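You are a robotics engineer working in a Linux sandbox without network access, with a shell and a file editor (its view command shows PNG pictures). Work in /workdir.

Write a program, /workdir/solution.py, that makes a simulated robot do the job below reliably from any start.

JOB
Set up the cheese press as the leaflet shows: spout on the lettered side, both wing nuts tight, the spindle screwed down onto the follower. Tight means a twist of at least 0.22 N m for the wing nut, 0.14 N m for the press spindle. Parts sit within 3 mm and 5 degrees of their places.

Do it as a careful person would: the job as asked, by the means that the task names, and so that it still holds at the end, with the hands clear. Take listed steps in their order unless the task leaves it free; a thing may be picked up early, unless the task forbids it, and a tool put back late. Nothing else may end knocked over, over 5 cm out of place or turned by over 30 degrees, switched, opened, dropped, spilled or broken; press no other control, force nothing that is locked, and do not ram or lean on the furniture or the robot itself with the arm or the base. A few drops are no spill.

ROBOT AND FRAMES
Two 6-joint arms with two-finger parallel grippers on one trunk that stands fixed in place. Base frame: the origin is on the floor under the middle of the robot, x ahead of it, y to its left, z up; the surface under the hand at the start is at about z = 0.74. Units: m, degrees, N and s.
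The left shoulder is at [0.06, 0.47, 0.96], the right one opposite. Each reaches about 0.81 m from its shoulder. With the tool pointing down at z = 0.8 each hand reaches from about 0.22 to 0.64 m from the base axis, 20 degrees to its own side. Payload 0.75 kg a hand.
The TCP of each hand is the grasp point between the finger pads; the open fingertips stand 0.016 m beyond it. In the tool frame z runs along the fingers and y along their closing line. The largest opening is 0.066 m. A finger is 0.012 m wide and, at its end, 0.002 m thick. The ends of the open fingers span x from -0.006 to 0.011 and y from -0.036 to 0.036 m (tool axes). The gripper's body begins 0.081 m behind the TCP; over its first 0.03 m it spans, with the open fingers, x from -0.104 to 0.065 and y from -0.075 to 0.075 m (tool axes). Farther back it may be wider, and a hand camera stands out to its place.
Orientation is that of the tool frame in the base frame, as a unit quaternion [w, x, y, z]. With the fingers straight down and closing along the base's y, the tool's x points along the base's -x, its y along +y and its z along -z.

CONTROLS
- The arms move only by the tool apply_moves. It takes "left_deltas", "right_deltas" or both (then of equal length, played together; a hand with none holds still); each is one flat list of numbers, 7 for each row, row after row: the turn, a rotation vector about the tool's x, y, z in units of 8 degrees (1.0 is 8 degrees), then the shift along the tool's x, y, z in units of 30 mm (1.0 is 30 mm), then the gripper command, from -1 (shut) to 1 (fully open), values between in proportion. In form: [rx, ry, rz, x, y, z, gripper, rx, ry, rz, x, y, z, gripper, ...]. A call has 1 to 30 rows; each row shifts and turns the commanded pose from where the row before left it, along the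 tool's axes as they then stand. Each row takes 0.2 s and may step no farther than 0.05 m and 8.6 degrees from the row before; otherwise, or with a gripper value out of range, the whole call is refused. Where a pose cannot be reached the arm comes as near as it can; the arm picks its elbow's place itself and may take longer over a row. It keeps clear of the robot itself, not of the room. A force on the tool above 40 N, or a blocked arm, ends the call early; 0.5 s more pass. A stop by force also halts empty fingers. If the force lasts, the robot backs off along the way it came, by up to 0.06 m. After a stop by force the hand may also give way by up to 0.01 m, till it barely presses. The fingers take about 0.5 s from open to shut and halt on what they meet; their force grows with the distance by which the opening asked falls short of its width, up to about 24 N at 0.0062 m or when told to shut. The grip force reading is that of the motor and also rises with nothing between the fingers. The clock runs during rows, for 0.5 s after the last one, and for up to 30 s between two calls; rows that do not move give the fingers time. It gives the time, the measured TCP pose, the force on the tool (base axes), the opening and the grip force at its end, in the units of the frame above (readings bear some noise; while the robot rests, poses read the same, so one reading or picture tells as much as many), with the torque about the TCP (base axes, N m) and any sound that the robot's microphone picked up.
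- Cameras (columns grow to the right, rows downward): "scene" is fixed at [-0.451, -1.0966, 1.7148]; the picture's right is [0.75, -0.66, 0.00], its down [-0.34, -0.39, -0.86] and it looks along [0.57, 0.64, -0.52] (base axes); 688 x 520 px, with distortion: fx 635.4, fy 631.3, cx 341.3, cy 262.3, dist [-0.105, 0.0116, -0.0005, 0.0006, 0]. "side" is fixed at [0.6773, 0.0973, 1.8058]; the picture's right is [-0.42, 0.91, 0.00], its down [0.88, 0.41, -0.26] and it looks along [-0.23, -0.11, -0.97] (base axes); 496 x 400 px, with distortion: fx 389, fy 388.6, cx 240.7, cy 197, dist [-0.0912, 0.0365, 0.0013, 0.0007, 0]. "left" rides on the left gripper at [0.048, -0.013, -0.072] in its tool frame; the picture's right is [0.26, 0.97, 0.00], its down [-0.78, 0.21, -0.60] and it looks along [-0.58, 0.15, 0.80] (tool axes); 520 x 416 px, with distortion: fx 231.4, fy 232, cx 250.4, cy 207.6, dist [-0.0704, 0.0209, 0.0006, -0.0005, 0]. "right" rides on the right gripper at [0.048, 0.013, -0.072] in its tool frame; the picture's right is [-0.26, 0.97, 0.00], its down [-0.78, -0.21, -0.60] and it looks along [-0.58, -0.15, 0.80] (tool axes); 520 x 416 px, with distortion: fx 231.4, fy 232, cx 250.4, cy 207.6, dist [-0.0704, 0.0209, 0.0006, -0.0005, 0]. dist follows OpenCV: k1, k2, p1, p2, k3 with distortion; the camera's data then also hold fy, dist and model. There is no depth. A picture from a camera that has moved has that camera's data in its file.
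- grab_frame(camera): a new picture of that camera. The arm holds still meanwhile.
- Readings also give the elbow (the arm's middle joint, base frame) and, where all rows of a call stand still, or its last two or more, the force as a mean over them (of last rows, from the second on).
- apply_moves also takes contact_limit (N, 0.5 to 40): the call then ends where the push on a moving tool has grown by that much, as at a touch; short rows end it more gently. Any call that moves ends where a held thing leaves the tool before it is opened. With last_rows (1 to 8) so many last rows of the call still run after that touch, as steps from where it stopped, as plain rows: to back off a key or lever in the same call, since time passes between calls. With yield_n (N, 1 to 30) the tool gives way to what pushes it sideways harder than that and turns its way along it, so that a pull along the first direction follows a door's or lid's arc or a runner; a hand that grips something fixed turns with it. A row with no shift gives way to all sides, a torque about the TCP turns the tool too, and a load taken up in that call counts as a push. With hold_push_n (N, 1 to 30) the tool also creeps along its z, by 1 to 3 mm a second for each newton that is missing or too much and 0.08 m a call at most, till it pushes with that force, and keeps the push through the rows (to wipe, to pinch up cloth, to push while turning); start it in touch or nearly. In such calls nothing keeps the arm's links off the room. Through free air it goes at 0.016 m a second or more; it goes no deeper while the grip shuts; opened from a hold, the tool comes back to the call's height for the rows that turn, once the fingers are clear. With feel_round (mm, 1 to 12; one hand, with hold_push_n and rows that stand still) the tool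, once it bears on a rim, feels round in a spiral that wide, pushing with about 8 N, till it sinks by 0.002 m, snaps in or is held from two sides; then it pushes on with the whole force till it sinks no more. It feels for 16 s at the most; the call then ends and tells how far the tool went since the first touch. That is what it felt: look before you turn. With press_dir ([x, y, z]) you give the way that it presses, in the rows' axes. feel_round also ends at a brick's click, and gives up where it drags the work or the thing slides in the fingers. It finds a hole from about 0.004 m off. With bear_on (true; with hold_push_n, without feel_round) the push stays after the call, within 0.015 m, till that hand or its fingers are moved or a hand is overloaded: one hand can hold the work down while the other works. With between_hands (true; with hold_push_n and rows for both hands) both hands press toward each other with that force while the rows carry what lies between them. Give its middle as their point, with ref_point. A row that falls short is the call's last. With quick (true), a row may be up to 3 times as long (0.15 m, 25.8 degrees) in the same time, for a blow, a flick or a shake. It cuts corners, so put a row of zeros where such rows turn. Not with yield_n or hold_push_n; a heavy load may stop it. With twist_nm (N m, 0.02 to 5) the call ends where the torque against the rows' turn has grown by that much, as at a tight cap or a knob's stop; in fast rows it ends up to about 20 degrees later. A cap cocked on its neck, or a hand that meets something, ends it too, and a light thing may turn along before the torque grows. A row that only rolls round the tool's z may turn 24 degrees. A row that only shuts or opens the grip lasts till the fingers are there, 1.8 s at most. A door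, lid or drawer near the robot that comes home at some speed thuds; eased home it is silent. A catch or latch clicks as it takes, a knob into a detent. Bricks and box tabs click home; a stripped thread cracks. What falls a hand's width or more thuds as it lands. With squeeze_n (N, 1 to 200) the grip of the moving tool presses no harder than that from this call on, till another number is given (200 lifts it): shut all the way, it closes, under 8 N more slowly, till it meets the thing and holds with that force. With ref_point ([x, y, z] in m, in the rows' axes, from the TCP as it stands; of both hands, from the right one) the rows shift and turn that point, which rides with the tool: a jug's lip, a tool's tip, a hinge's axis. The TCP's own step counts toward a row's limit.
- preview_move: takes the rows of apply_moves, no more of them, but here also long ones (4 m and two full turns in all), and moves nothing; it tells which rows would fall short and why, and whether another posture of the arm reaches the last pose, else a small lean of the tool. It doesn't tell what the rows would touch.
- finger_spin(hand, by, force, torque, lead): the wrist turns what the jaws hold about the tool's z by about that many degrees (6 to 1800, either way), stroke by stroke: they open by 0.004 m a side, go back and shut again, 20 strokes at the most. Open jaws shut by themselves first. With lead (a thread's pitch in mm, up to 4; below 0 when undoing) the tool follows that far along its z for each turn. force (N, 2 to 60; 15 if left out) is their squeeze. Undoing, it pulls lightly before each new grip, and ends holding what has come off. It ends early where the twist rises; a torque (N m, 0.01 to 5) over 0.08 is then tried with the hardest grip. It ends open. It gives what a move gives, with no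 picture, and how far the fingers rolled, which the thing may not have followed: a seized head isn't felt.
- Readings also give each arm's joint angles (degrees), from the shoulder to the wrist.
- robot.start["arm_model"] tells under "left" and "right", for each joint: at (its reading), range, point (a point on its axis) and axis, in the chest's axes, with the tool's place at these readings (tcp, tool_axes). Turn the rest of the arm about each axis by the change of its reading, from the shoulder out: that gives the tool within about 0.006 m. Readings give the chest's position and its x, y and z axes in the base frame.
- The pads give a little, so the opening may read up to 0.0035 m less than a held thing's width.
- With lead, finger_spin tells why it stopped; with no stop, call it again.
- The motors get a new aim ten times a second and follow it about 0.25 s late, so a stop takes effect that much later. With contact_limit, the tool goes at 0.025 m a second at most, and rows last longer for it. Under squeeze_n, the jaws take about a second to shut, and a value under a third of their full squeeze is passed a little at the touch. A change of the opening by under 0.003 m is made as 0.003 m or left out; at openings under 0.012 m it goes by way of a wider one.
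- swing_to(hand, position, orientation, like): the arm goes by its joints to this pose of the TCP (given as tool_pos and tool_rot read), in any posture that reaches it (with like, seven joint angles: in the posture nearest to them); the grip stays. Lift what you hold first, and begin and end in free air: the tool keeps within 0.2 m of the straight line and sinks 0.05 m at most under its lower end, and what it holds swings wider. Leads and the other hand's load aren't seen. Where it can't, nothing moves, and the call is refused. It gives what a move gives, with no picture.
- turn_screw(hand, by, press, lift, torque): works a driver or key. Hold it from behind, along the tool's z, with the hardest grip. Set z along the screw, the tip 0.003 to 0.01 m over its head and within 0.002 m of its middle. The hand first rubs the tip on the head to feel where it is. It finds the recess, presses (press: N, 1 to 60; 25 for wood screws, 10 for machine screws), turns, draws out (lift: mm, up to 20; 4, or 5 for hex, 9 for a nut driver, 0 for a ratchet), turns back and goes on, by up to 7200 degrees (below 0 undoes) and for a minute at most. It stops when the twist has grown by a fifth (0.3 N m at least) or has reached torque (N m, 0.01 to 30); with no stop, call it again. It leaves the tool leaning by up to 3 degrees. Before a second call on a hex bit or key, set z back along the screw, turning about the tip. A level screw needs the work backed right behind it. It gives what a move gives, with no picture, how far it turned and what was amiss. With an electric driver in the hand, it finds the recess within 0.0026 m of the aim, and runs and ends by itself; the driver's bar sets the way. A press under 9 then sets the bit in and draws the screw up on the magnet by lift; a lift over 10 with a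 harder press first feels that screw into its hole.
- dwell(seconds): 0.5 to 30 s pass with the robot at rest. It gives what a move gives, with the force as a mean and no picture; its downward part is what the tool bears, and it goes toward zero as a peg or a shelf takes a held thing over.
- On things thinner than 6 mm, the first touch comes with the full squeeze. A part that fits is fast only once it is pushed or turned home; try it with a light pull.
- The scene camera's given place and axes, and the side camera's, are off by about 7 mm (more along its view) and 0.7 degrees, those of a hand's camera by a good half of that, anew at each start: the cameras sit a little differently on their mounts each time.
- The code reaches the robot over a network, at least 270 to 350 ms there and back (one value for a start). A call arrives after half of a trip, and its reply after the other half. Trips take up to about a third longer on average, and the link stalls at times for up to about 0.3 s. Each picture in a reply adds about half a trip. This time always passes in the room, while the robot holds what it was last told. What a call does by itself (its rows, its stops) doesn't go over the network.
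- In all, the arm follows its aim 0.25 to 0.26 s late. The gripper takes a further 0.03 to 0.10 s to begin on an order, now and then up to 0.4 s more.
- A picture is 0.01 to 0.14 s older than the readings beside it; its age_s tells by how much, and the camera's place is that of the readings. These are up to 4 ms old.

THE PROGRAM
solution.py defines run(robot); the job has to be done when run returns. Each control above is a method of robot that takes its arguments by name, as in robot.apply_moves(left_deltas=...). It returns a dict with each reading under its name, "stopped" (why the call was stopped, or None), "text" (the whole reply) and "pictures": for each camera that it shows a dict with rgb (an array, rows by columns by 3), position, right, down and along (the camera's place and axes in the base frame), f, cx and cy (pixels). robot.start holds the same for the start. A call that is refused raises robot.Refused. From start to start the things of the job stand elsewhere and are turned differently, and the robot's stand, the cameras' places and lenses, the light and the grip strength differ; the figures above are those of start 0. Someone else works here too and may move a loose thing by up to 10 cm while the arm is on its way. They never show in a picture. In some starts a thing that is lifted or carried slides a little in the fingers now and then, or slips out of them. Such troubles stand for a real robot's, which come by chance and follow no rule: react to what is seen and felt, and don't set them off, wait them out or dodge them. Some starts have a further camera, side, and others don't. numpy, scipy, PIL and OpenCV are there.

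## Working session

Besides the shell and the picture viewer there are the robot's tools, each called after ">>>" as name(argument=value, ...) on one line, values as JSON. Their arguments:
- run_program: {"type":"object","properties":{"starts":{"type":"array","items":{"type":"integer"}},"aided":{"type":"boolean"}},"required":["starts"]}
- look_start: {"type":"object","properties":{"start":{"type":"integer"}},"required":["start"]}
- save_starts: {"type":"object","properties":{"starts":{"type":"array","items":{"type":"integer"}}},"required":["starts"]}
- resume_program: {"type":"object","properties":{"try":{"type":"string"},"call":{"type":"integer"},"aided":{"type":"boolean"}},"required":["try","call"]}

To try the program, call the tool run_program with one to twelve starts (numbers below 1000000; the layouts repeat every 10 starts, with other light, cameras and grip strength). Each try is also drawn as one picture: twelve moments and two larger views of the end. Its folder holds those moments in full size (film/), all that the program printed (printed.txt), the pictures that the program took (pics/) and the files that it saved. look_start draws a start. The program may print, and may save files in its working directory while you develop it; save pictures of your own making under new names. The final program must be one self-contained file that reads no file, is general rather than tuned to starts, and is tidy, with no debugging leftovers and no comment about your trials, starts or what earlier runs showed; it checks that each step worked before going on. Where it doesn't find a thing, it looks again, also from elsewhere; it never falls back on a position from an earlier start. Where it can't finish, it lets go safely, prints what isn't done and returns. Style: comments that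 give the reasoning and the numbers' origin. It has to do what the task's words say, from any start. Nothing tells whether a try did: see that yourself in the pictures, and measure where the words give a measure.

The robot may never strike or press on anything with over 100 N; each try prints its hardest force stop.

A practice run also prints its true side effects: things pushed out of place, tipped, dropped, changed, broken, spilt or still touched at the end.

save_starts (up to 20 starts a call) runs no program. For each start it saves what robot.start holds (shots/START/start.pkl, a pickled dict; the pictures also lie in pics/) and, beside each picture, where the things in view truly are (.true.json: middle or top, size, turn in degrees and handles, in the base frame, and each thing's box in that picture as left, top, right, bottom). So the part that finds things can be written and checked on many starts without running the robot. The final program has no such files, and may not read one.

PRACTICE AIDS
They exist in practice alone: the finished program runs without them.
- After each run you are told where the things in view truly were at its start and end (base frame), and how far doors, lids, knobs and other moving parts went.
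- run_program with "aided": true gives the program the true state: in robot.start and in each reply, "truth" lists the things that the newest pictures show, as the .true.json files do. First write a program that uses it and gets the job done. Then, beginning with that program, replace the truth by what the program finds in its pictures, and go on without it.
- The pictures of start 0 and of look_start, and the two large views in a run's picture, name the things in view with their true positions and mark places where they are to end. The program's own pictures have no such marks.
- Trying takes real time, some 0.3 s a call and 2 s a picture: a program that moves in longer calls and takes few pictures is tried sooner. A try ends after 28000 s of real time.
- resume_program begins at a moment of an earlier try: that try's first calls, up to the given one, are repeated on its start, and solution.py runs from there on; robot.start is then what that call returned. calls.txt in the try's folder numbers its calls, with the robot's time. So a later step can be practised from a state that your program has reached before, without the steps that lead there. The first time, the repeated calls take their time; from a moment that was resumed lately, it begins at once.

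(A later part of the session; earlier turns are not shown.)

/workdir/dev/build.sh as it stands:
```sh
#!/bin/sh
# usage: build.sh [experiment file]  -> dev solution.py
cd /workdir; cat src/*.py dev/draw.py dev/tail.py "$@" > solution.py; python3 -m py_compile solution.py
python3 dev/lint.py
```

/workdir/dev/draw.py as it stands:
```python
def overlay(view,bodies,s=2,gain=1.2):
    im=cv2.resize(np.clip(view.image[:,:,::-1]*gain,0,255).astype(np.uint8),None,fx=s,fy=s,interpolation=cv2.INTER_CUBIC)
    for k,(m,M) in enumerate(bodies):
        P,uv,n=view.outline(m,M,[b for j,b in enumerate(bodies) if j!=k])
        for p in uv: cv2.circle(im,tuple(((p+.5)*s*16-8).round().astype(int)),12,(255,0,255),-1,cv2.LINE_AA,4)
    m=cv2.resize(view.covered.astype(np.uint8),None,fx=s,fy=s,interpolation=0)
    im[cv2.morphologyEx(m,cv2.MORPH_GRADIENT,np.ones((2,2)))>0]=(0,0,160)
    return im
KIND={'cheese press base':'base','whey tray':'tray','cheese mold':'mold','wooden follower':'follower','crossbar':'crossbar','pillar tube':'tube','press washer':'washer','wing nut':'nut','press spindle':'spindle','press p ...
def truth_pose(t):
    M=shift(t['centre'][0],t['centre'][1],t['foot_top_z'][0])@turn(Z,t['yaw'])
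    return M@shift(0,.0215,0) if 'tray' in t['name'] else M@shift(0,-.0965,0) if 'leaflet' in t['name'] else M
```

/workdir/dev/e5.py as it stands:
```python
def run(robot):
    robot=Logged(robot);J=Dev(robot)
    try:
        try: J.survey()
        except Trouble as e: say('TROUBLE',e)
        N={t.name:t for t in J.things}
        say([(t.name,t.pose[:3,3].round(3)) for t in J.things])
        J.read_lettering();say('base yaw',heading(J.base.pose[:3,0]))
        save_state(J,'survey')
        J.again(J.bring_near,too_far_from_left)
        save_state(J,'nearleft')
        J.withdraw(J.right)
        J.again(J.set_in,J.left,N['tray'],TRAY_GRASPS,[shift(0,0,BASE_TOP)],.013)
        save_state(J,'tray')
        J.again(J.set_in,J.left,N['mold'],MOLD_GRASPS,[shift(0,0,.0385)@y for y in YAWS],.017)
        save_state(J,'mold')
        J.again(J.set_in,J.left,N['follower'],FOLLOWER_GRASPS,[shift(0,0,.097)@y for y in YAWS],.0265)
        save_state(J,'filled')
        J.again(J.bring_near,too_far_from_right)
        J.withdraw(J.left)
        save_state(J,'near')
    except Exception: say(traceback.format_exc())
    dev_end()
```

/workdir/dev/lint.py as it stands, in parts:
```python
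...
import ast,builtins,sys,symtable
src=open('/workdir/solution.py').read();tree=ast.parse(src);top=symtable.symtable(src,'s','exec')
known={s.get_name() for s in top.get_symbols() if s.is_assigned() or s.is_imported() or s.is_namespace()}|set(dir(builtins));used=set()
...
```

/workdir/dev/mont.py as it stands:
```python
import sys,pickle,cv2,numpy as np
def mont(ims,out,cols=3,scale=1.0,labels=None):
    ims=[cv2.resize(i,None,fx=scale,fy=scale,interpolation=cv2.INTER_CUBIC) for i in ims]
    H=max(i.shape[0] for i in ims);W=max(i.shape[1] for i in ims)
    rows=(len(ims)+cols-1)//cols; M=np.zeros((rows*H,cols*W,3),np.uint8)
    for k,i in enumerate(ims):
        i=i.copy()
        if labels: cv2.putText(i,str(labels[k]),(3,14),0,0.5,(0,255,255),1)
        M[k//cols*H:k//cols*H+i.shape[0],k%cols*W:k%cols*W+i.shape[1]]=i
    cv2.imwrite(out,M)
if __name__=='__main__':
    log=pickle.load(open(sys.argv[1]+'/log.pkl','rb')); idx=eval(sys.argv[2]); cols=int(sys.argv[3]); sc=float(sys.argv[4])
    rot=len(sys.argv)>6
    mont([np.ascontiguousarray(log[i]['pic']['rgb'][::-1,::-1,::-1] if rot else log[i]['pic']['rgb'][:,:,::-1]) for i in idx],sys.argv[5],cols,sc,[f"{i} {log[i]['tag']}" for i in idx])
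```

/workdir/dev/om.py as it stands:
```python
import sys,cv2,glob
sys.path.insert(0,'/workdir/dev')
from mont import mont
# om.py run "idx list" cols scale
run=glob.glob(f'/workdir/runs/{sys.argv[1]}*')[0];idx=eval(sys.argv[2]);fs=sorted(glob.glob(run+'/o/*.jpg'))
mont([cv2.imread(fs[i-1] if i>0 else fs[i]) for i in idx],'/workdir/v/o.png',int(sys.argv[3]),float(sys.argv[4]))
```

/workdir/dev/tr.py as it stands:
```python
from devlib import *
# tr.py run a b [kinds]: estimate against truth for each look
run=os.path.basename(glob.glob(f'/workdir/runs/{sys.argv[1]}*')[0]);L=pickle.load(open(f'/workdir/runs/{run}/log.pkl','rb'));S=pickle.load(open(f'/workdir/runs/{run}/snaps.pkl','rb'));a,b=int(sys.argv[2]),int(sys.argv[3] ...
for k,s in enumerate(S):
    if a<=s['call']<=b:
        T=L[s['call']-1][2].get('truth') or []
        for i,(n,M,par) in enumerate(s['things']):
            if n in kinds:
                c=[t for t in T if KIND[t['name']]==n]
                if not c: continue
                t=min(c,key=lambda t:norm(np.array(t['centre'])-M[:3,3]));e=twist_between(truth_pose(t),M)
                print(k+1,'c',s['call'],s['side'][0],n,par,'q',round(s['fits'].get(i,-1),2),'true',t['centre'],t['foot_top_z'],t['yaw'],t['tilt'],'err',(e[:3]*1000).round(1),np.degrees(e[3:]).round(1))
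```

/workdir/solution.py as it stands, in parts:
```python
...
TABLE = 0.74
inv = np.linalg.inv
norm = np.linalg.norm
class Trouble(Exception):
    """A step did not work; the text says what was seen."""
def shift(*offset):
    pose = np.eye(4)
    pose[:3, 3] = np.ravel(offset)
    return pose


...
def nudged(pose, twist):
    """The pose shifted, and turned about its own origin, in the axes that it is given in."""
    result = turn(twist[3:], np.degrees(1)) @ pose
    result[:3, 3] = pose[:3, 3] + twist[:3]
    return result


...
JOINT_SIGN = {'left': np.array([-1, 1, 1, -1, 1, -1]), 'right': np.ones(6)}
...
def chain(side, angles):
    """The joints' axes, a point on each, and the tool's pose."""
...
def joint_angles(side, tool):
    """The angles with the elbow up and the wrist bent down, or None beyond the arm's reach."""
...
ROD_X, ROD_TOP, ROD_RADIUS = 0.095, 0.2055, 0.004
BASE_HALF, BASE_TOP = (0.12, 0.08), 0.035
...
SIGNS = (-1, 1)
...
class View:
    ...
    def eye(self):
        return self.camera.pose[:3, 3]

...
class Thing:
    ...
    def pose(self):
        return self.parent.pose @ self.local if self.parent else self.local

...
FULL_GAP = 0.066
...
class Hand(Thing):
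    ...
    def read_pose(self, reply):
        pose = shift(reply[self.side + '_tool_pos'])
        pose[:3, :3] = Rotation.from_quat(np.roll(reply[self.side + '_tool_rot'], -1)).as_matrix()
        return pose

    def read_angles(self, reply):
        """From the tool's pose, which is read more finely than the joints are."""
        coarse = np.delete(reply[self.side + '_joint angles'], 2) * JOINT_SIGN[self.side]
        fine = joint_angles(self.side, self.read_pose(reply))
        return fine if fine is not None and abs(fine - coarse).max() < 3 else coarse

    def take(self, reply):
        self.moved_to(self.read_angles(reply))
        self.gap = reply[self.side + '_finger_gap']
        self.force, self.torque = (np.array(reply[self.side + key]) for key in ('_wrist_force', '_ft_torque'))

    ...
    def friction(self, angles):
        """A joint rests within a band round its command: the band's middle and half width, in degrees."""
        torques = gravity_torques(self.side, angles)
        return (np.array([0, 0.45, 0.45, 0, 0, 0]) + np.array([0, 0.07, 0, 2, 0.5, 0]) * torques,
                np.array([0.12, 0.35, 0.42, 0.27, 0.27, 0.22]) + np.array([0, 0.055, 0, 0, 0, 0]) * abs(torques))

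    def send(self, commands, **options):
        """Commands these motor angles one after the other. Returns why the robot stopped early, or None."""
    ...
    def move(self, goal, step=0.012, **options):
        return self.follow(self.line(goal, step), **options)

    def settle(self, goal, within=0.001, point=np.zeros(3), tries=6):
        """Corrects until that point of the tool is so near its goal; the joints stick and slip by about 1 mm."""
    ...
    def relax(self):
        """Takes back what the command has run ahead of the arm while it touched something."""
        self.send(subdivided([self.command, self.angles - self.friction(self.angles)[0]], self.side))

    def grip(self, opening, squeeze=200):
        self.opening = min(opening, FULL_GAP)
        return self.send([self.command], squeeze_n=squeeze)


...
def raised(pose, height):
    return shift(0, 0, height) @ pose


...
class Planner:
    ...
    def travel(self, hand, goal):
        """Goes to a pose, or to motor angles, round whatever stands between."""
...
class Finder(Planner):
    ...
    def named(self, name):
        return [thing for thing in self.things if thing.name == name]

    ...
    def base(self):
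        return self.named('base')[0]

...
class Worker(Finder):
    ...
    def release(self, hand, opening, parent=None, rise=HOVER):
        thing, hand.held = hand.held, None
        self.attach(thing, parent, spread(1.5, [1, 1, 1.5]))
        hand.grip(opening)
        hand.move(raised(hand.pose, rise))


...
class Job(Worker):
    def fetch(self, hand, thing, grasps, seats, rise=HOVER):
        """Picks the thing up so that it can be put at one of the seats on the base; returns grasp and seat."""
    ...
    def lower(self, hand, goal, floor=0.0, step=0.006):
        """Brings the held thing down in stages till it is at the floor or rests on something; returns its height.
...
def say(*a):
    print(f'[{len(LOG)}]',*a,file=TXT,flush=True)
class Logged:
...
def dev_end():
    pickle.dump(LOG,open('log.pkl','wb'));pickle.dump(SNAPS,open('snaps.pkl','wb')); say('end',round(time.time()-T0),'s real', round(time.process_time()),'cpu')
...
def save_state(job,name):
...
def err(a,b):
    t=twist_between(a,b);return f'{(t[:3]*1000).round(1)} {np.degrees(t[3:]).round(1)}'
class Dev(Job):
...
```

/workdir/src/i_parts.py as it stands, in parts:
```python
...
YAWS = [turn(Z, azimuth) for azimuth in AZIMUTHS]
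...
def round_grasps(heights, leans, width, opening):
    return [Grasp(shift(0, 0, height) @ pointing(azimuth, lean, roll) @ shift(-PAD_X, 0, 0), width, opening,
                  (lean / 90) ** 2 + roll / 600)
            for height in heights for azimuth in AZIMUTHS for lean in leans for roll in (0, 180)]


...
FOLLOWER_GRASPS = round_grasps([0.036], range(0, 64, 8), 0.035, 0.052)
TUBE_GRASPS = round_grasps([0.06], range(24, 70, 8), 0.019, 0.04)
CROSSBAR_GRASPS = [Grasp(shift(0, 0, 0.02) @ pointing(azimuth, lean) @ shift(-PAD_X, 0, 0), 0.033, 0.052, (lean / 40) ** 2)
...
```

```bash
cd /workdir
grep -E "plan|drag|CHECK|TAKE" runs/013_start22/dev.txt | cut -c1-210 | head -90
```

```text
[59] CHECKPOINT survey call 59
[59] plan [(1, array([ 0.382, -0.018])), (0, array([ 0.396, -0.072])), (1, array([0.346, 0.012]))]
[59] TAKE crossbar right lean 0 [ 53.5826  53.4715  62.3926   4.7389  65.1268 -36.2738]
[88] drag [  7.6 -10.5  -1.1] [-0.6  0.  -1.2] corr [0.3 0.5 0. ] [ 0.  -0.  -0.2] creep 1.1 0.0056 [ 8.   3.6 -4.5]
[92] plan [(0, array([0.6  , 0.068])), (1, array([ 0.401, -0.033])), (1, array([0.345, 0.   ]))]
[103] drag [-17.  -20.    0.4] [-0.2  0.5 -2.1] corr [-0.2  0.4  0. ] [0. 0. 0.] creep 1.3 0.005 [-10.    1.8   3.9]
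[107] plan [(0, array([0.58 , 0.039])), (1, array([ 0.386, -0.062])), (1, array([0.332, 0.002]))]
[116] drag [-22.6 -28.3   2. ] [-0.4  0.6 -3.4] corr [-0.2  0.4  0. ] [-0.   0.  -0.1] creep 2.2 0.0046 [-11.2  -0.6   2.3]
[120] plan [(0, array([0.585, 0.042])), (1, array([ 0.389, -0.059])), (1, array([0.335, 0.005]))]
[129] drag [-18.5 -25.7   1.5] [-0.7  0.1 -3. ] corr [0.4 0.3 0. ] [-0.   0.  -0.2] creep 1.2 0.005 [-10.4   0.9   2.1]
[133] plan [(1, array([0.444, 0.02 ])), (0, array([ 0.468, -0.012])), (1, array([0.334, 0.004]))]
[146] drag [ 15.9 -19.6  -1. ] [-0.3 -0.1 -3.1] corr [ 0.5 -0.2  0. ] [-0.   0.   0.2] creep 0.7 0.0053 [ 7.7  1.8 -4.2]
[150] plan [(1, array([ 0.408, -0.027])), (1, array([0.349, 0.006]))]
[160] drag [  8.1 -11.4  -1.2] [-0.5  0.2 -1.7] corr [ 1.5 -0.   0. ] [-0.   0.  -0.3] creep 0.9 0.0056 [ 7.8  4.1 -3.6]
[164] plan [(1, array([ 0.331, -0.035])), (1, array([0.334, 0.004]))]
[176] drag [ 8.  -7.5  0.4] [ 0.1 -0.5 -1.5] corr [ 0.8 -0.6  0. ] [ 0.  -0.  -0.1] creep 0.9 0.005 [ 9.8  2.9 -4.3]
[180] plan [(1, array([0.342, 0.009])), (0, array([ 0.342, -0.002]))]
[191] drag [ 10.9 -12.5  -0.8] [-0.1 -0.4 -2.3] corr [-0.3 -0.4  0. ] [ 0.  -0.  -0.1] creep 0.3 0.0053 [ 9.2  0.2 -1.6]
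[195] plan [(1, array([0.332, 0.007])), (0, array([ 0.341, -0.002]))]
[206] drag [ 10.6 -11.6  -0.2] [-0.1 -0.3 -2. ] corr [-0.5 -0.8  0. ] [ 0.  -0.  -0.1] creep 0.2 0.0053 [11.   0.8 -4.3]
[210] plan [(1, array([ 0.415, -0.087])), (1, array([0.345, 0.003]))]
[221] drag [ 4.  -4.4 -0.9] [-0.3 -0.5 -0.6] corr [ 0.8 -1.1 -0. ] [ 0.  -0.  -0.3] creep 0.9 0.0056 [ 8.3  3.5 -4.2]
[225] plan [(1, array([ 0.444, -0.069])), (1, array([ 0.338, -0.003]))]
[234] drag [ 6.6 -5.1 -1. ] [ 0.  -0.5 -1.4] corr [ 0.4 -0.6  0. ] [ 0.  -0.  -0.2] creep 0.3 0.0053 [11.4  3.5 -3.4]
[238] plan [(1, array([0.321, 0.025])), (0, array([0.351, 0.006]))]
[250] drag [-1.8 -0.7 -0.6] [-0.  -0.1  0.1] corr [-0.5  0.5 -0. ] [-0.   0.   0.9] creep 0.7 0.0053 [  8.8 -11.   -2.8]
[254] CHECKPOINT nearleft call 254
[254] TAKE tray left lean 40 [ -55.6044   29.5796  126.987    74.4112   39.6982 -142.2339]
[287] CHECKPOINT tray call 287
[287] TAKE mold left lean 24 [ -23.8209   27.1751  103.2462   28.8086   51.7325 -104.6202]
[292] TAKE mold left lean 24 [ -10.4481   24.4854  108.0992   28.7806   51.4865 -109.8067]
[326] CHECKPOINT mold call 326
[326] TAKE follower left lean 32 [ -8.8427  53.9271  63.783  -31.125   38.5076  55.2357]
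[373] CHECKPOINT filled call 373
[373] plan [(1, array([0.35 , 0.066])), (0, array([0.369, 0.001])), (0, array([ 0.357, -0.003])), (0, array([ 0.291, -0.11 ]))]
[384] drag [ 16.8 -20.7  -0.5] [-1.2 -0.2 -3.3] corr [-1.8 -0.9 -0. ] [-0.   0.  -0.1] creep 4.0 0.005 [ -5.6 -18.5   9. ]
[388] plan [(1, array([0.351, 0.066])), (0, array([0.369, 0.   ])), (0, array([ 0.358, -0.003])), (0, array([ 0.291, -0.11 ]))]
[397] drag [ 15.9 -20.9  -0.8] [-1.  -0.1 -3. ] corr [-1.4 -0.9 -0. ] [-0.   0.  -0.3] creep 3.6 0.005 [ -6.8 -18.7   8.5]
[401] plan [(1, array([0.351, 0.066])), (0, array([0.369, 0.   ])), (0, array([ 0.358, -0.003])), (0, array([ 0.291, -0.11 ]))]
[411] drag [ 17.2 -20.3  -0.5] [-1.4 -0.5 -2.7] corr [-1.8 -1.1  0. ] [-0.   0.  -0.4] creep 4.7 0.0046 [ -5.1 -20.2  10.9]
[415] plan [(1, array([0.351, 0.068])), (0, array([0.369, 0.002])), (0, array([ 0.358, -0.002])), (0, array([ 0.292, -0.108]))]
[425] drag [ 15.6 -19.4  -1.1] [-1.4 -0.2 -2.5] corr [-1.7 -0.4  0. ] [-0.   0.  -0.4] creep 2.9 0.005 [ -5.9 -18.3   7.7]
[429] plan [(1, array([0.35 , 0.067])), (0, array([0.369, 0.001])), (0, array([ 0.357, -0.002])), (0, array([ 0.291, -0.109]))]
[439] drag [ 16.4 -19.6  -0.4] [-1.1 -0.1 -2.8] corr [-0.4 -0.1  0. ] [ 0.  -0.1 -0.1] creep 2.6 0.0053 [ -6.  -18.2   9. ]
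[443] plan [(1, array([0.351, 0.068])), (0, array([0.37 , 0.003])), (0, array([ 0.362, -0.005])), (0, array([ 0.295, -0.112]))]
[452] drag [ 16.1 -19.7  -2.3] [-1.8 -0.2 -3.1] corr [-2.7 -1.9  0. ] [-0.  -0.  -0.5] creep 3.5 0.005 [ -6.1 -18.    8.6]
[456] plan [(1, array([0.351, 0.069])), (0, array([0.369, 0.003])), (0, array([ 0.361, -0.005])), (0, array([ 0.295, -0.112]))]
[466] drag [ 16.9 -19.7  -0.7] [-1.1 -0.3 -3.2] corr [-1.6  0.2  0. ] [ 0.  -0.  -0.2] creep 4.3 0.005 [ -6.4 -18.9   8.3]
[470] plan [(1, array([0.351, 0.069])), (0, array([0.369, 0.003])), (0, array([ 0.361, -0.004])), (0, array([ 0.295, -0.112]))]
[482] drag [ 17.9 -19.3   0.1] [-1.3 -0.3 -2.9] corr [-2.  -0.1  0. ] [ 0.  -0.  -0.5] creep 5.4 0.0046 [ -6.9 -20.5   9.6]
[486] plan [(1, array([0.35 , 0.069])), (0, array([0.369, 0.003])), (0, array([ 0.361, -0.004])), (0, array([ 0.294, -0.112]))]
[497] drag [ 16.  -20.3  -1. ] [-1.4 -0.3 -3. ] corr [-2.1 -0.9  0. ] [-0.   0.  -0.4] creep 4.1 0.005 [ -7.  -18.9   8.1]
[501] plan [(1, array([0.35, 0.07])), (0, array([ 0.377, -0.027])), (0, array([ 0.312, -0.073])), (0, array([ 0.307, -0.111]))]
[513] drag [ 16.5 -19.6  -0.1] [-1.3 -0.6 -2.9] corr [-1.8 -0.5  0. ] [ 0.  -0.  -0.3] creep 4.0 0.005 [ -4.9 -18.    8.9]
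[517] plan [(1, array([0.35, 0.07])), (0, array([ 0.377, -0.027])), (0, array([ 0.312, -0.073])), (0, array([ 0.307, -0.111]))]
[527] drag [ 15.9 -19.8  -1.5] [-1.8 -0.1 -2.8] corr [-1.1 -0.1  0. ] [ 0. -0.  0.] creep 3.5 0.005 [ -7.8 -21.2   9.4]
[531] plan [(1, array([0.35 , 0.071])), (0, array([ 0.347, -0.057])), (0, array([ 0.293, -0.071])), (0, array([ 0.294, -0.111]))]
[543] drag [ 16.3 -19.5   0.2] [-1.5 -0.4 -3. ] corr [-2.  -1.2  0. ] [-0.   0.  -0.5] creep 4.8 0.0046 [ -8.1 -21.2   9.5]
[547] CHECKPOINT near call 547
```

```bash
cd /workdir; grep -E "plan|CHECK" runs/013_start24/dev.txt | cut -c1-210; grep -E "plan|CHECK" runs/013_start27/dev.txt | cut -c1-210
```

```text
[33] CHECKPOINT survey call 33
[33] plan [(1, array([ 0.535, -0.007])), (1, array([0.362, 0.035]))]
[40] plan [(1, array([ 0.535, -0.008])), (1, array([0.362, 0.034]))]
[73] plan [(1, array([ 0.499, -0.02 ])), (1, array([0.355, 0.019]))]
[89] plan [(1, array([ 0.379, -0.008])), (1, array([0.354, 0.019]))]
[103] plan [(0, array([ 0.548, -0.019])), (1, array([0.362, 0.028]))]
[119] plan [(0, array([ 0.532, -0.029])), (1, array([0.354, 0.015]))]
[132] plan [(0, array([ 0.543, -0.026])), (1, array([0.36, 0.02]))]
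[147] plan [(0, array([ 0.543, -0.026])), (1, array([0.36, 0.02]))]
[163] plan [(0, array([ 0.543, -0.026])), (1, array([0.36, 0.02]))]
[179] plan [(0, array([ 0.543, -0.026])), (1, array([0.36, 0.02]))]
[194] plan [(0, array([ 0.543, -0.026])), (1, array([0.36, 0.02]))]
[207] plan [(0, array([ 0.545, -0.027])), (1, array([0.361, 0.02 ]))]
[221] plan [(0, array([ 0.545, -0.027])), (1, array([0.361, 0.02 ]))]
[236] CHECKPOINT nearleft call 236
[274] CHECKPOINT tray call 274
[312] CHECKPOINT mold call 312
[353] CHECKPOINT filled call 353
[353] plan [(1, array([0.442, 0.023])), (1, array([ 0.376, -0.026])), (0, array([ 0.348, -0.074]))]
[369] plan [(1, array([0.349, 0.002])), (0, array([ 0.38, -0.02])), (0, array([ 0.309, -0.105]))]
[383] plan [(1, array([ 0.363, -0.041])), (0, array([ 0.349, -0.059])), (0, array([ 0.348, -0.083]))]
[398] plan [(1, array([ 0.352, -0.035])), (0, array([ 0.346, -0.074]))]
[414] plan [(1, array([ 0.343, -0.033])), (0, array([ 0.348, -0.056])), (0, array([ 0.346, -0.079]))]
[431] plan [(1, array([ 0.383, -0.018])), (0, array([ 0.357, -0.067])), (1, array([ 0.35 , -0.075]))]
[446] plan [(1, array([0.387, 0.026])), (0, array([ 0.295, -0.104]))]
[460] plan [(1, array([ 0.353, -0.005])), (0, array([ 0.347, -0.063]))]
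[475] plan [(1, array([ 0.338, -0.002])), (0, array([ 0.354, -0.065]))]
[490] plan [(1, array([0.392, 0.019])), (0, array([ 0.298, -0.105]))]
[505] plan [(1, array([ 0.364, -0.01 ])), (0, array([ 0.355, -0.066]))]
[520] plan [(1, array([ 0.363, -0.009])), (0, array([ 0.354, -0.065]))]
[537] CHECKPOINT near call 537
[33] CHECKPOINT survey call 33
[33] plan [(0, array([0.359, 0.062]))]
[65] plan [(0, array([0.392, 0.061])), (0, array([ 0.341, -0.004]))]
[82] plan [(0, array([0.372, 0.036]))]
[95] plan [(0, array([0.347, 0.047])), (1, array([0.363, 0.021]))]
[109] plan [(0, array([0.341, 0.022]))]
[122] plan [(0, array([0.355, 0.032]))]
[135] plan [(0, array([0.361, 0.011]))]
[151] plan [(0, array([0.341, 0.   ]))]
[165] plan [(0, array([0.351, 0.005]))]
[178] plan [(0, array([0.343, 0.015]))]
[191] plan [(0, array([0.345, 0.023]))]
[206] plan []
[206] CHECKPOINT nearleft call 206
[236] CHECKPOINT tray call 236
[282] CHECKPOINT mold call 282
[316] CHECKPOINT filled call 316
[316] plan [(0, array([0.424, 0.125])), (1, array([0.352, 0.   ])), (1, array([ 0.319, -0.135]))]
[333] plan [(0, array([0.336, 0.18 ])), (1, array([ 0.321, -0.047])), (1, array([ 0.322, -0.147]))]
[346] plan [(0, array([0.366, 0.108])), (1, array([ 0.312, -0.083])), (1, array([ 0.322, -0.15 ]))]
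[360] plan [(1, array([ 0.309, -0.097])), (1, array([ 0.316, -0.136]))]
[376] plan [(1, array([ 0.31 , -0.001])), (1, array([ 0.318, -0.139]))]
[390] plan [(0, array([0.385, 0.109])), (1, array([ 0.349, -0.009])), (1, array([ 0.319, -0.146]))]
[407] plan [(1, array([ 0.318, -0.074])), (1, array([ 0.318, -0.144]))]
[423] plan [(1, array([ 0.318, -0.057])), (1, array([ 0.318, -0.127]))]
[438] plan [(1, array([ 0.32 , -0.041])), (1, array([ 0.32 , -0.141]))]
[451] plan [(1, array([ 0.321, -0.078])), (1, array([ 0.321, -0.148]))]
[464] plan [(1, array([ 0.33 , -0.141]))]
[478] plan [(1, array([ 0.324, -0.159]))]
[493] CHECKPOINT near call 493
```

```bash
cd /workdir/dev; cat > tt.py <<'E'
from devlib import *
# tt.py run kinds [a b]: changes of the truth over the calls
run=os.path.basename(glob.glob(f'/workdir/runs/{sys.argv[1]}*')[0]);L=pickle.load(open(f'/workdir/runs/{run}/log.pkl','rb'));kinds=sys.argv[2].split(',');seen={}
a,b=(int(sys.argv[3]),int(sys.argv[4])) if len(sys.argv)>3 else (0,1e9)
for i,(n,k,r) in enumerate(L):
    for t in r.get('truth') or []:
        key=(KIND[t['name']],tuple(np.round(t['centre'],3)),round(t['yaw']))
        if key[0] in kinds and key not in seen:
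            seen[key]=1
            if a<=i+1<=b: print(i+1,key[0],t['centre'],t['foot_top_z'],t['yaw'],t['tilt'],{x:y for x,y in t.items() if x not in('name','centre','foot_top_z','yaw','tilt','size','box','top')} if len(sys.argv)>5 else '')
E
python3 tt.py 013_start22 board,base | head -40
```

```text
1 base [0.539, -0.033, 0.843] [0.74, 0.945] -90.0 0 
1 board [0.508, -0.292, 0.762] [0.74, 0.785] -93.0 0 
87 base [0.531, -0.038, 0.843] [0.74, 0.946] -94.0 0 
102 base [0.532, -0.037, 0.843] [0.74, 0.945] -95.0 0 
114 base [0.533, -0.037, 0.843] [0.74, 0.945] -95.0 0 
115 base [0.536, -0.034, 0.843] [0.74, 0.946] -97.0 0 
128 base [0.541, -0.031, 0.843] [0.74, 0.946] -99.0 0 
129 base [0.541, -0.03, 0.843] [0.74, 0.946] -99.0 0 
130 base [0.541, -0.03, 0.843] [0.74, 0.946] -100.0 0 
131 base [0.542, -0.03, 0.843] [0.74, 0.945] -100.0 0 
144 base [0.541, -0.031, 0.843] [0.74, 0.945] -100.0 0 
145 base [0.533, -0.032, 0.843] [0.74, 0.945] -104.0 0 
147 base [0.532, -0.032, 0.843] [0.74, 0.945] -105.0 0 
159 base [0.516, -0.037, 0.843] [0.74, 0.945] -112.0 0 
162 base [0.516, -0.038, 0.843] [0.74, 0.945] -112.0 0 
175 base [0.506, -0.042, 0.843] [0.74, 0.945] -116.0 0 
175 board [0.507, -0.294, 0.762] [0.74, 0.785] -93.0 0 
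190 base [0.499, -0.044, 0.843] [0.74, 0.946] -119.0 0 
190 board [0.506, -0.297, 0.762] [0.74, 0.785] -92.0 0 
204 board [0.506, -0.298, 0.762] [0.74, 0.785] -92.0 0 
205 base [0.492, -0.045, 0.843] [0.74, 0.946] -122.0 0 
205 board [0.506, -0.299, 0.762] [0.74, 0.785] -91.0 0 
220 base [0.474, -0.059, 0.843] [0.74, 0.946] -126.0 0 
220 board [0.5, -0.312, 0.762] [0.74, 0.785] -87.0 0 
221 base [0.474, -0.059, 0.843] [0.74, 0.945] -127.0 0 
222 base [0.473, -0.059, 0.843] [0.74, 0.945] -127.0 0 
233 base [0.463, -0.066, 0.843] [0.74, 0.945] -129.0 0 
233 board [0.498, -0.316, 0.762] [0.74, 0.785] -85.0 0 
235 base [0.463, -0.067, 0.843] [0.74, 0.945] -129.0 0 
249 base [0.452, -0.057, 0.843] [0.74, 0.945] -136.0 0 
424 base [0.451, -0.057, 0.843] [0.74, 0.945] -136.0 0 
465 base [0.451, -0.056, 0.843] [0.74, 0.945] -136.0 0 
495 base [0.451, -0.056, 0.843] [0.74, 0.945] -137.0 0 
512 base [0.451, -0.055, 0.843] [0.74, 0.945] -137.0 0 
```

```bash
cd /workdir; cat > dev/e6.py <<'E'
def feel(J,hand,mm,push):
    down=(hand.pose[:3,:3].T@-Z).tolist();p0=hand.pose
    hand.send([hand.command]*2,hold_push_n=push,feel_round=mm,press_dir=down)
    say('FEEL',err(p0,hand.pose),hand.force,'\n',hand.reply['text'][:700]);hand.command=hand.angles-hand.friction(hand.angles)[0]
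def tube(J,thing,sign):
    hand=J.right;entry=ROD_TOP-BASE_TOP
    grasp,seat=J.fetch(hand,thing,[g for g in TUBE_GRASPS if g.local[2,0]<0],[shift(sign*ROD_X,0,BASE_TOP)@y for y in YAWS],entry+.015)
    goal=lambda h: raised(J.base.pose@seat,h)@inv(thing.local)
    J.travel(hand,goal(entry+.02));J.look(hand,thing)
    hand.settle(goal(entry+.008),.002);J.look(hand,thing)
    hand.settle(goal(entry+.003),.001,thing.local[:3,3],4);J.look(hand,thing)
    say('above',err(J.base.pose@seat,thing.pose))
    feel(J,hand,3,5);J.look(hand,thing);say('felt',err(J.base.pose@seat,thing.pose))
    if thing.pose[2,3]>TABLE+ROD_TOP-.003: raise Trouble('not on')
    for k in range(4):
        h=(thing.pose-J.base.pose@seat)[2,3]
        J.lower(hand,goal,max(h-.045,.001),.015);J.look(hand,thing)
    hand.relax();J.release(hand,grasp.opening,J.base,rise=0.001);hand.move(hand.pose@shift(0,0,-.04));hand.grip(FULL_GAP);J.look(hand,thing)
    say('seated',err(seat,thing.local))
def run(robot):
    robot=Logged(robot);J=load_state(robot,'/workdir/runs/013_start20/near.state')
    try:
        for t,sign in zip(J.named('tube'),SIGNS): tube(J,t,sign)
        save_state(J,'tubes')
    except Exception: say(traceback.format_exc())
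    dev_end()
E
python3 - <<'E'
s=open('/workdir/src/i_parts.py').read()
s=s.replace("round_grasps([0.06], range(24, 70, 8), 0.019, 0.04)","round_grasps([0.06], range(40, 70, 8), 0.018, 0.04)")
open('/workdir/src/i_parts.py','w').write(s)
E
sh dev/build.sh dev/e6.py; tail -3 runs/013_start20/calls.txt | cut -c1-200; head -3 runs/013_start20/calls.txt | cut -c1-200
cat > dev/off.py <<'E'
# loads the dev build offline with a kinematic stand-in robot; pictures are blank, so only logic is tested
import sys,os,numpy as np
os.makedirs('/tmp/off',exist_ok=True);os.chdir('/tmp/off')
exec(compile(open('/workdir/solution.py').read(),'solution.py','exec'))
class Fake:
    Refused=KeyError
    def __init__(s): s.start={};s.J=None
    def reply(s):
        r=dict(stopped=None,text='',t=0)
        for h,M in s.pose.items():
            r[h+'_tool_pos']=M[:3,3].tolist();r[h+'_tool_rot']=np.roll(Rotation.from_matrix(M[:3,:3]).as_quat(),1).tolist();q=joint_angles(h,M)
            r[h+'_joint angles']=np.insert(q*JOINT_SIGN[h],2,0).tolist();r[h+'_finger_gap']=s.gap[h];r[h+'_wrist_force']=[0,0,0];r[h+'_ft_torque']=[0,0,0]
        return r
    def apply_moves(s,**k):
        for hand in s.J.hands:
            h=hand.side
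            if h+'_deltas' in k:
                for row in np.reshape(k[h+'_deltas'],(-1,7)):
                    assert norm(row[3:6])*.03<.05 and (norm(row[:3])*8<8.6 or norm(row[:2])<1e-6 and abs(row[2])<3),row
                    s.cmd[h]=s.cmd[h]@nudged(np.eye(4),np.r_[row[3:6]*.03,np.radians(row[:3]*8)]);s.gap[h]=max(.033*(row[6]+1),s.width)
                if 'feel_round' in k: s.cmd[h]=raised(s.cmd[h],-.008)
                q=joint_angles(h,s.cmd[h]);s.pose[h]=chain(h,q+hand.friction(q)[0])[2]
        return s.reply()
F=Fake();F.width=0;_load=load_state
def load_state(robot,path):
    J=F.J=_load(robot,path);F.pose={h.side:chain(h.side,h.angles)[2] for h in J.hands};F.cmd={h.side:chain(h.side,h.command)[2] for h in J.hands};F.gap={h.side:h.gap for h in J.hands};return J
class V: pass
def look(s,hand,*a,view=None):
    v=V();v.fits={t:1 for t in s.things};v.eye=hand.camera.pose[:3,3];return v
Dev.look=look;_take=Dev.take
def take(s,hand,thing,grasp,*a,**k): F.width=grasp.width;_take(s,hand,thing,grasp,*a,**k)
Dev.take=take
run(F);print(open('dev.txt').read()[-int(sys.argv[1]) if len(sys.argv)>1 else -2500:])
E
python3 dev/off.py
```

```text
551 1086.4 s apply_moves
552 1089.0 s apply_moves
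553 1089.3 s grab_frame
1 4.5 s apply_moves
2 8.0 s apply_moves
3 8.3 s grab_frame
[0] TAKE tube right lean 48 [ 34.9885  40.9936  90.9479 -72.0415  31.7462 109.4615]
[7] took 0.018 [ 0.  0. -0.] [0. 0. 0.]
[11] above [  0.    0.  173.5] [-0.  0.  0.]
[12] FEEL [ 0.  -0.1 -7.9] [-0. -0.  0.] [0 0 0] 
 
[12] felt [  0.   -0.1 165.6] [-0. -0.  0.]
[13]   down [  0.3  -1.2 141.8] [-0.9  0.1  0.1] [0 0 0]
[14]   down [  0.1  -1.6 118.1] [-0.9  0.1  0.1] [0 0 0]
[15]   down [-0.1 -2.  94.3] [-0.9  0.1  0.2] [0 0 0]
[16]   down [-0.3 -2.4 70.5] [-0.9  0.1  0.2] [0 0 0]
[17]   down [-0.5 -2.8 46.7] [-0.9  0.2  0.2] [0 0 0]
[18]   down [-0.7 -3.2 22.8] [-0.9  0.2  0.2] [0 0 0]
[19]   down [-0.1 -1.1  0.8] [-0.5  0.1  0.2] [0 0 0]
[24] seated [1.1 0.3 0.8] [ 0.1 -0.5  0.2]
[24] TAKE tube right lean 48 [ 33.0244  45.9698  80.6818 -56.5892  55.946  116.1136]
[30] took 0.018 [ 0. -0. -0.] [ 0.  0. -0.]
[35] above [ -0.    0.  173.5] [0. 0. 0.]
[36] FEEL [-0.4  0.  -7.8] [0.1 0.  0.1] [0 0 0] 
 
[36] felt [ -0.4   0.1 165.7] [0.1 0.  0.1]
[37]   down [ -1.4   0.2 145.6] [-0.1  0.7 -0.2] [0 0 0]
[38]   down [ -1.7   0.  125.6] [-0.1  0.7 -0.2] [0 0 0]
[39]   down [ -1.9  -0.3 113.5] [-0.2  0.7 -0.1] [0 0 0]
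[40]   down [-2.2 -0.2 93.4] [-0.1  0.7 -0.2] [0 0 0]
[41]   down [-2.5 -0.4 73.4] [-0.2  0.7 -0.2] [0 0 0]
[42]   down [-2.7 -0.5 61.5] [-0.2  0.7 -0.2] [0 0 0]
[43]   down [-3.  -0.7 41.4] [-0.2  0.7 -0.2] [0 0 0]
[44]   down [-2.6 -0.7 21.7] [-0.2  0.7 -0.2] [0 0 0]
[45]   down [ 1.   0.6 11.1] [-0.   0.2 -0.2] [0 0 0]
[46]   down [-3.7 -1.2 -6. ] [-0.3  0.7 -0.2] [0 0 0]
[51] seated [ 1.9 -3.4 -6. ] [-0.7 -0.4 -0.2]
[51] CHECKPOINT tubes call 51
[51] end 2 s real 3 cpu
```

>>> resume_program(try="013_start20", call=553, aided=true)

```text
start 20: the program ran to its end; ended at 1240 s after 73 calls; force stops 0; side effects: none; picture: runs/014_start20/film.png
truly, at the start (base frame, m): cheese press base middle [0.55, 0.002, 0.843], turned -94.0 degrees; whey tray middle [0.504, 0.221, 0.75], turned -88.0 degrees; cheese mold middle [0.46, 0.389, 0.782], turned 69.0 degrees; wooden follower middle [0.605, 0.375, 0.762], turned -88.0 degrees; crossbar middle [0.355, 0.015, 0.75], turned 49.0 degrees; pillar tube middle [0.585, -0.22, 0.812], turned -90.0 degrees; press washer middle [0.473, -0.22, 0.762], turned -90.0 degrees; pillar tube middle [0.585, -0.29, 0.812], turned -90.0 degrees; press washer middle [0.473, -0.29, 0.762], turned -90.0 degrees; wing nut middle [0.663, -0.318, 0.749], turned -20.0 degrees; wing nut middle [0.4, -0.378, 0.749], turned 153.0 degrees; press spindle middle [0.639, -0.195, 0.772], turned -65.0 degrees; press parts board middle [0.53, -0.3, 0.762], turned -90.0 degrees
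truly, at the end (base frame, m): cheese press base middle [0.337, -0.129, 0.843], turned -103.0 degrees; whey tray middle [0.317, -0.122, 0.785], turned -103.0 degrees; cheese mold middle [0.337, -0.128, 0.821], turned 53.0 degrees; wooden follower middle [0.338, -0.128, 0.859], turned 61.0 degrees; crossbar middle [0.534, -0.532, 0.75], turned 0.0 degrees; pillar tube middle [0.36, -0.036, 0.973], turned -108.0 degrees; press washer middle [0.472, -0.221, 0.762], turned -90.0 degrees; pillar tube middle [0.323, -0.238, 1.001], turned 82.0 degrees; press washer middle [0.472, -0.291, 0.762], turned -90.0 degrees; wing nut middle [0.663, -0.318, 0.749], turned -20.0 degrees; wing nut middle [0.4, -0.378, 0.749], turned 153.0 degrees; press spindle middle [0.666, -0.204, 0.754], turned -44.0 degrees; press parts board middle [0.529, -0.3, 0.762], turned -90.0 degrees
```

```bash
cd /workdir; cut -c1-600 runs/014_start20/dev.txt
```

```text
[0] TAKE tube right lean 48 [ 34.9885  40.9936  90.9479 -72.0415  31.7462 109.4615]
[4] look 1 right  {'board': 0.93, 'tube': 0.96, 'spindle': 0.32, 'nut': 0.5}
[7] look 2 right  {'board': 0.97, 'tube': 0.9, 'spindle': 0.29, 'nut': 0.46}
[10] took 0.0174 [-0.   0.   0.2] [-0. -0. -0.]
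[12] look 3 right  {'board': 0.97, 'tube': 0.95, 'spindle': 0.28, 'nut': 0.39}
[14] look 4 right  {'board': 0.95, 'mold': 0.97, 'tube': 0.93}
[16] look 5 right  {'board': 0.98, 'mold': 1.0, 'follower': 0.58, 'tube': 0.93}
[21] look 6 right  {'board': 0.98, 'mold': 1.0, 'follower': 0.54, 'tube': 0.95}
[21] above [  0.6   0.5 173.5] [ 0.  -0.1  0. ]
[22] STOPPED apply_moves stopped in row 2 (right hand): it sank and bears again, or is held from two sides; the commanded pose is now the measured one
[22] FEEL [ 0.6 -2.7 -8.1] [ 0.4 -1.2 -0.4] [1.1 3.2 1.5] 
 t: 1141.8
left_tool_pos: [0.3016, 0.4706, 1.0635]
left_tool_rot: [0.01, 0.004, 1.0, 0.004]
left_wrist_force: [-0.6, -0.4, -0.6]
left_mean force: [-0.05, -0.03, 0.1]
left_ft_torque: [0.0, -0.04, 0.0]
left_finger_gap: 0.066
left_finger_force: 0.0
left_joint angles: [0.2, -22.9, 0.0, 112.2, -0.4, 89.7, -0.4]
left_elbow: [-0.0018, 0.47, 1.26]
right_tool_pos: [0.3622, -0.0381, 0.9955]
right_tool_rot: [0.374, 0.154, 0.914, -0.019]
right_wrist_force: [1.1, 3.2, 1.5]
right_mean force: [0.11, 0.18, 5.57]
right_ft_torque: [0.04, 0.16, -0.02]
right_finger_gap: 0.0164
right_finger_force: 27.2
right_joint angles: [70.1, 28.7, 0.0, 71.9, -44.8, 77.3, 98.8]
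right_elbow: [0.127, -0.2851, 1.1951]
right joint
[23] look 7 right  {'board': 0.92, 'crossbar': 0.93, 'mold': 1.0, 'follower': 0.57, 'tube': 0.97}
[23] felt [  0.7  -1.2 165.9] [ 0.7 -1.3 -0.5]
[24]   down [  4.8  -0.9 160.3] [ 0.3 -1.1  0.3] [-0.9 -2.  11.1]
[25] look 8 right  {'board': 0.96, 'crossbar': 0.89, 'mold': 0.98, 'follower': 0.54, 'tube': 0.95}
[26]   down [ 10.6  -2.5 157.8] [-0.8 -2.   0.8] [ 0.1  0.  18.5]
[27] look 9 right  {'board': 0.9, 'crossbar': 0.9, 'mold': 1.0, 'tube': 0.95}
[28]   down [  4.9  -2.7 146. ] [-0.1 -1.6 -0.7] [ 1.  -0.1 12.9]
[29]   down [  3.3  -2.3 133.8] [-0.7 -0.9  0.1] [ 0.7 -1.6 15.3]
[30] look 10 right  {'board': 0.91, 'crossbar': 0.91, 'mold': 0.94, 'tube': 0.93, 'follower': 0.44}
[31]   down [  1.6  -1.2 134.7] [-1.1 -1.3  0.8] [-3.7 -9.2 14.7]
[32] look 11 right  {'board': 0.89, 'crossbar': 0.9, 'mold': 0.95, 'tube': 0.97, 'follower': 0.28}
[38] look 12 right  {'board': 0.91, 'crossbar': 0.88, 'mold': 0.93, 'follower': 0.4, 'tube': 0.95}
[38] seated [  1.    0.8 135.9] [-0.6 -0.7  0.8]
[38] TAKE tube right lean 48 [ 32.7628  45.41    81.7418 -57.2348  54.3902 115.6743]
[41] look 13 right  {'board': 0.95, 'crossbar': 0.93, 'nut': 0.36, 'tube': 0.87}
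[45] look 14 right  {'board': 0.92, 'crossbar': 0.92, 'nut': 0.37, 'tube': 0.78}
[48] took 0.0172 [ 0.4 -0.  -0. ] [ 0. -0. -0.]
[50] look 15 right  {'board': 0.93, 'crossbar': 0.91, 'nut': 0.31, 'tube': 0.92}
[53] look 16 right  {'base': 0.91, 'tray': 1.0, 'mold': 0.72, 'tube': 0.95, 'follower': 0.4}
[55] look 17 right  {'base': 0.96, 'tray': 0.97, 'mold': 0.82, 'tube': 0.92, 'follower': 0.5}
[57] look 18 right  {'base': 0.94, 'tray': 0.95, 'mold': 0.84, 'tube': 0.92, 'follower': 0.42}
[57] above [  1.8  -0.2 173.3] [ 0.  -0.2  0.2]
[58] FEEL [ 3.  -4.4 -5.3] [ 1.2 -0.6 -0.4] [5.9 1.6 9.4] 
 t: 1219.0
left_tool_pos: [0.3016, 0.4706, 1.0635]
left_tool_rot: [0.01, 0.004, 1.0, 0.004]
left_wrist_force: [0.0, 0.3, 0.0]
left_mean force: [-0.07, 0.05, 0.02]
left_ft_torque: [0.02, 0.0, -0.01]
left_finger_gap: 0.066
left_finger_force: 0.1
left_joint angles: [0.2, -22.9, 0.0, 112.2, -0.4, 89.7, -0.4]
left_elbow: [-0.0018, 0.47, 1.26]
right_tool_pos: [0.3219, -0.217, 1.0089]
right_tool_rot: [-0.22, 0.774, -0.479, -0.349]
right_wrist_force: [5.9, 1.6, 9.4]
right_mean force: [-0.04, 0.2, 6.33]
right_ft_torque: [-0.1, 0.04, 0.18]
right_finger_gap: 0.0164
right_finger_force: 26.7
right_joint angles: [19.8, 2.4, 0.0, 110.5, 49.5, 79.6, -112.0]
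right_elbow: [0.1281, -0.4458, 1.2569]
right joints
[59] look 19 right  {'base': 0.94, 'tray': 0.85, 'mold': 0.85, 'tube': 0.76, 'follower': 0.36}
[59] felt [  8.1  -5.4 162.9] [-1.3 -2.  -0.5]
[60]   down [ -0.1   2.9 151.6] [ 0.8 -0.4 -0.5] [ 2.   0.3 15.8]
[61] look 20 right  {'base': 0.95, 'tray': 0.97, 'mold': 0.84, 'tube': 0.4, 'follower': 0.44}
[62]   down [  0.4   3.2 138.1] [ 0.5 -0.6  0.2] [ 3.3  2.4 18.6]
[63] look 21 right  {'base': 0.98, 'tray': 0.84, 'mold': 0.85, 'tube': 0.47, 'follower': 0.47}
[64]   down [ -2.1  -0.3 123. ] [-0.  -0.6  0.7] [ 3.2  3.6 18.4]
[65] look 22 right  {'base': 0.92, 'tray': 0.91, 'mold': 0.91, 'tube': 0.19, 'follower': 0.45}
[66]   down [ -5.    2.9 106. ] [0.3 0.8 0.2] [ 0.5  2.  15.7]
[67] look 23 right  {'base': 0.95, 'tray': 0.94, 'mold': 0.9, 'tube': 0.3, 'follower': 0.5}
[73] look 24 right  {'base': 0.89, 'tray': 0.75, 'mold': 0.84, 'follower': 0.68, 'tube': 0.47}
[73] seated [ -1.8  -5.  106.1] [-0.6  0.1  0.3]
[73] CHECKPOINT tubes call 73
[73] end 1064 s real 8 cpu
```

```bash
cd /workdir; python3 dev/om.py 014 "[6,7,9,11,18,19]" 3 .62; cd dev; python3 - <<'E'
from devlib import *
L=pickle.load(open('/workdir/runs/014_start20/log.pkl','rb'))
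for i in (21,57): print(L[i][2]['text'][700:],'\n',[k for k in L[i][2] if not k.startswith(('left','right'))])
E
python3 tr.py 014 14 40 tube | awk 'NR%1==0' | cut -c1-170; python3 tr.py 014 53 62 tube,base | cut -c1-170
```

```text
s allow a turn about the tool's z of: [70.0, -270.0]
the right tool went since the first touch: [-0.0009, -0.0039, -0.0072]
chest position: [0.0001, 0.0002, 0.96]
chest axes: [[1.0, 0.0, 0.0], [0.0, 1.0, 0.0], [0.0, 0.0, 1.0]]
stopped in row 2 (right hand): it sank and bears again, or is held from two sides; the commanded pose is now the measured one 
 ['stopped', 'text', 't', 'the right tool went since the first touch', 'chest position', 'chest axes', 'stopped in row 2 (right hand)', 'truth']
 allow a turn about the tool's z of: [280.0, -60.0]
the right tool went since the first touch: [0.0045, -0.0061, -0.0027]
chest position: [0.0001, 0.0003, 0.96]
chest axes: [[1.0, 0.0, 0.0001], [0.0, 1.0, -0.0001], [-0.0001, 0.0001, 1.0]] 
 ['stopped', 'text', 't', 'the right tool went since the first touch', 'chest position', 'chest axes', 'truth']
4 c 14 r tube right q 0.92 true [0.361, -0.037, 1.029] [0.966, 1.091] -101.0 0 err [-6.4  0.1  1.1] [-0.3  0.  87.7]
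4 c 14 r tube None q -1 true [0.585, -0.29, 0.812] [0.75, 0.874] -90.0 0 err [-5.6  1.4 -0.3] [ 0.1  0.  44.9]
5 c 16 r tube right q 0.92 true [0.36, -0.035, 1.014] [0.951, 1.076] -101.0 1 err [-6.8  0.8  1. ] [-0.2  0.1 88. ]
5 c 16 r tube None q -1 true [0.585, -0.29, 0.812] [0.75, 0.874] -90.0 0 err [-5.6  1.4 -0.3] [ 0.1  0.  44.9]
6 c 21 r tube right q 0.95 true [0.36, -0.035, 1.009] [0.947, 1.072] -101.0 1 err [-6.7  0.9  0.6] [-0.1 -0.1 87.8]
6 c 21 r tube None q -1 true [0.585, -0.29, 0.812] [0.75, 0.874] -90.0 0 err [-5.6  1.4 -0.3] [ 0.1  0.  44.9]
7 c 23 r tube right q 0.97 true [0.359, -0.037, 1.003] [0.94, 1.065] -104.0 1 err [-5.6  1.2  0. ] [-0.5 -1.5 90.2]
7 c 23 r tube None q -1 true [0.585, -0.29, 0.812] [0.75, 0.874] -90.0 0 err [-5.5  1.4 -0.3] [ 0.1  0.  44.9]
8 c 25 r tube right q 0.95 true [0.364, -0.036, 0.997] [0.934, 1.06] -105.0 5 err [-11.9   0.3   1.1] [ 5.   4.1 92.5]
8 c 25 r tube None q -1 true [0.585, -0.29, 0.812] [0.75, 0.874] -90.0 0 err [-5.5  1.4 -0.3] [ 0.1  0.  44.8]
9 c 27 r tube right q 0.95 true [0.368, -0.037, 0.996] [0.932, 1.059] -104.0 9 err [-15.5   0.9   1.6] [ 7.6  6.7 92.2]
9 c 27 r tube None q 0.81 true [0.585, -0.29, 0.812] [0.75, 0.874] -90.0 0 err [-5.5  1.4 -0.3] [ 0.1  0.1 46.7]
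10 c 30 r tube right q 0.93 true [0.361, -0.037, 0.982] [0.919, 1.045] -108.0 3 err [-7.9  1.   0.5] [ 0.8  0.9 94.7]
10 c 30 r tube None q 0.62 true [0.585, -0.29, 0.812] [0.75, 0.874] -90.0 0 err [-5.5  1.5 -0.3] [ 0.1  0.1 48. ]
11 c 32 r tube right q 0.97 true [0.36, -0.036, 0.973] [0.91, 1.036] -108.0 2 err [-7.   0.4  0.5] [-0.1  1.1 95.5]
11 c 32 r tube None q 0.61 true [0.585, -0.29, 0.812] [0.75, 0.874] -90.0 0 err [-5.4  1.5 -0.3] [ 0.1  0.1 49.1]
12 c 38 r tube base q 0.95 true [0.36, -0.036, 0.973] [0.91, 1.035] -108.0 2 err [-6.7  0.3  0.5] [ 0.3  0.9 95.5]
12 c 38 r tube None q -1 true [0.585, -0.29, 0.812] [0.75, 0.874] -90.0 0 err [-5.4  1.5 -0.3] [ 0.1  0.1 49.1]
16 c 53 r base None q 0.91 true [0.337, -0.129, 0.843] [0.74, 0.945] -103.0 0 err [-6.3  2.4 -0.4] [ 0.  -0.1 -0.2]
16 c 53 r tube base q 0.91 true [0.36, -0.036, 0.973] [0.91, 1.035] -108.0 2 err [-7.6  0.6  0.8] [ 1.2  1.4 95.6]
16 c 53 r tube right q 0.95 true [0.317, -0.218, 1.031] [0.969, 1.093] 72.0 0 err [-5.6  0.5 -1.8] [ 1.3 -0.  48.7]
17 c 55 r base None q 0.96 true [0.337, -0.129, 0.843] [0.74, 0.945] -103.0 0 err [-6.3  2.4 -0.4] [-0.  -0.1 -0.2]
17 c 55 r tube base q 0.88 true [0.36, -0.036, 0.973] [0.91, 1.035] -108.0 2 err [-7.6  0.7  0.7] [ 1.3  1.4 95.6]
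17 c 55 r tube right q 0.92 true [0.316, -0.218, 1.017] [0.954, 1.079] 73.0 1 err [-5.4 -0.6 -1.1] [ 0.1 -0.4 49. ]
18 c 57 r base None q 0.94 true [0.337, -0.129, 0.843] [0.74, 0.945] -103.0 0 err [-6.3  2.4 -0.4] [-0.  -0.1 -0.2]
18 c 57 r tube base q 0.94 true [0.36, -0.036, 0.973] [0.91, 1.035] -108.0 2 err [-7.6  0.7  0.8] [ 1.4  1.4 95.6]
18 c 57 r tube right q 0.92 true [0.316, -0.218, 1.011] [0.949, 1.074] 73.0 1 err [-5.3 -1.3 -1.1] [-0.1 -0.3 48.9]
19 c 59 r base None q 0.94 true [0.337, -0.129, 0.843] [0.74, 0.945] -103.0 0 err [-6.3  2.4 -0.4] [-0.  -0.1 -0.2]
19 c 59 r tube base q 0.87 true [0.36, -0.036, 0.973] [0.91, 1.035] -108.0 2 err [-7.6  0.8  0.8] [ 1.4  1.5 95.6]
19 c 59 r tube right q 0.76 true [0.322, -0.227, 1.008] [0.944, 1.071] 70.0 6 err [-5.   2.6 -6.4] [-2.2 -1.4 51.2]
20 c 61 r base None q 0.95 true [0.337, -0.129, 0.843] [0.74, 0.945] -103.0 0 err [-6.2  2.4 -0.4] [-0.1 -0.2 -0.2]
20 c 61 r tube base q 0.87 true [0.36, -0.036, 0.973] [0.91, 1.035] -108.0 2 err [-7.6  0.8  0.8] [ 1.4  1.5 95.6]
20 c 61 r tube right q 0.4 true [0.32, -0.226, 1.008] [0.945, 1.071] 82.0 6 err [ -9.2  10.  -19.2] [ 0.9 -0.8 39.2]
```

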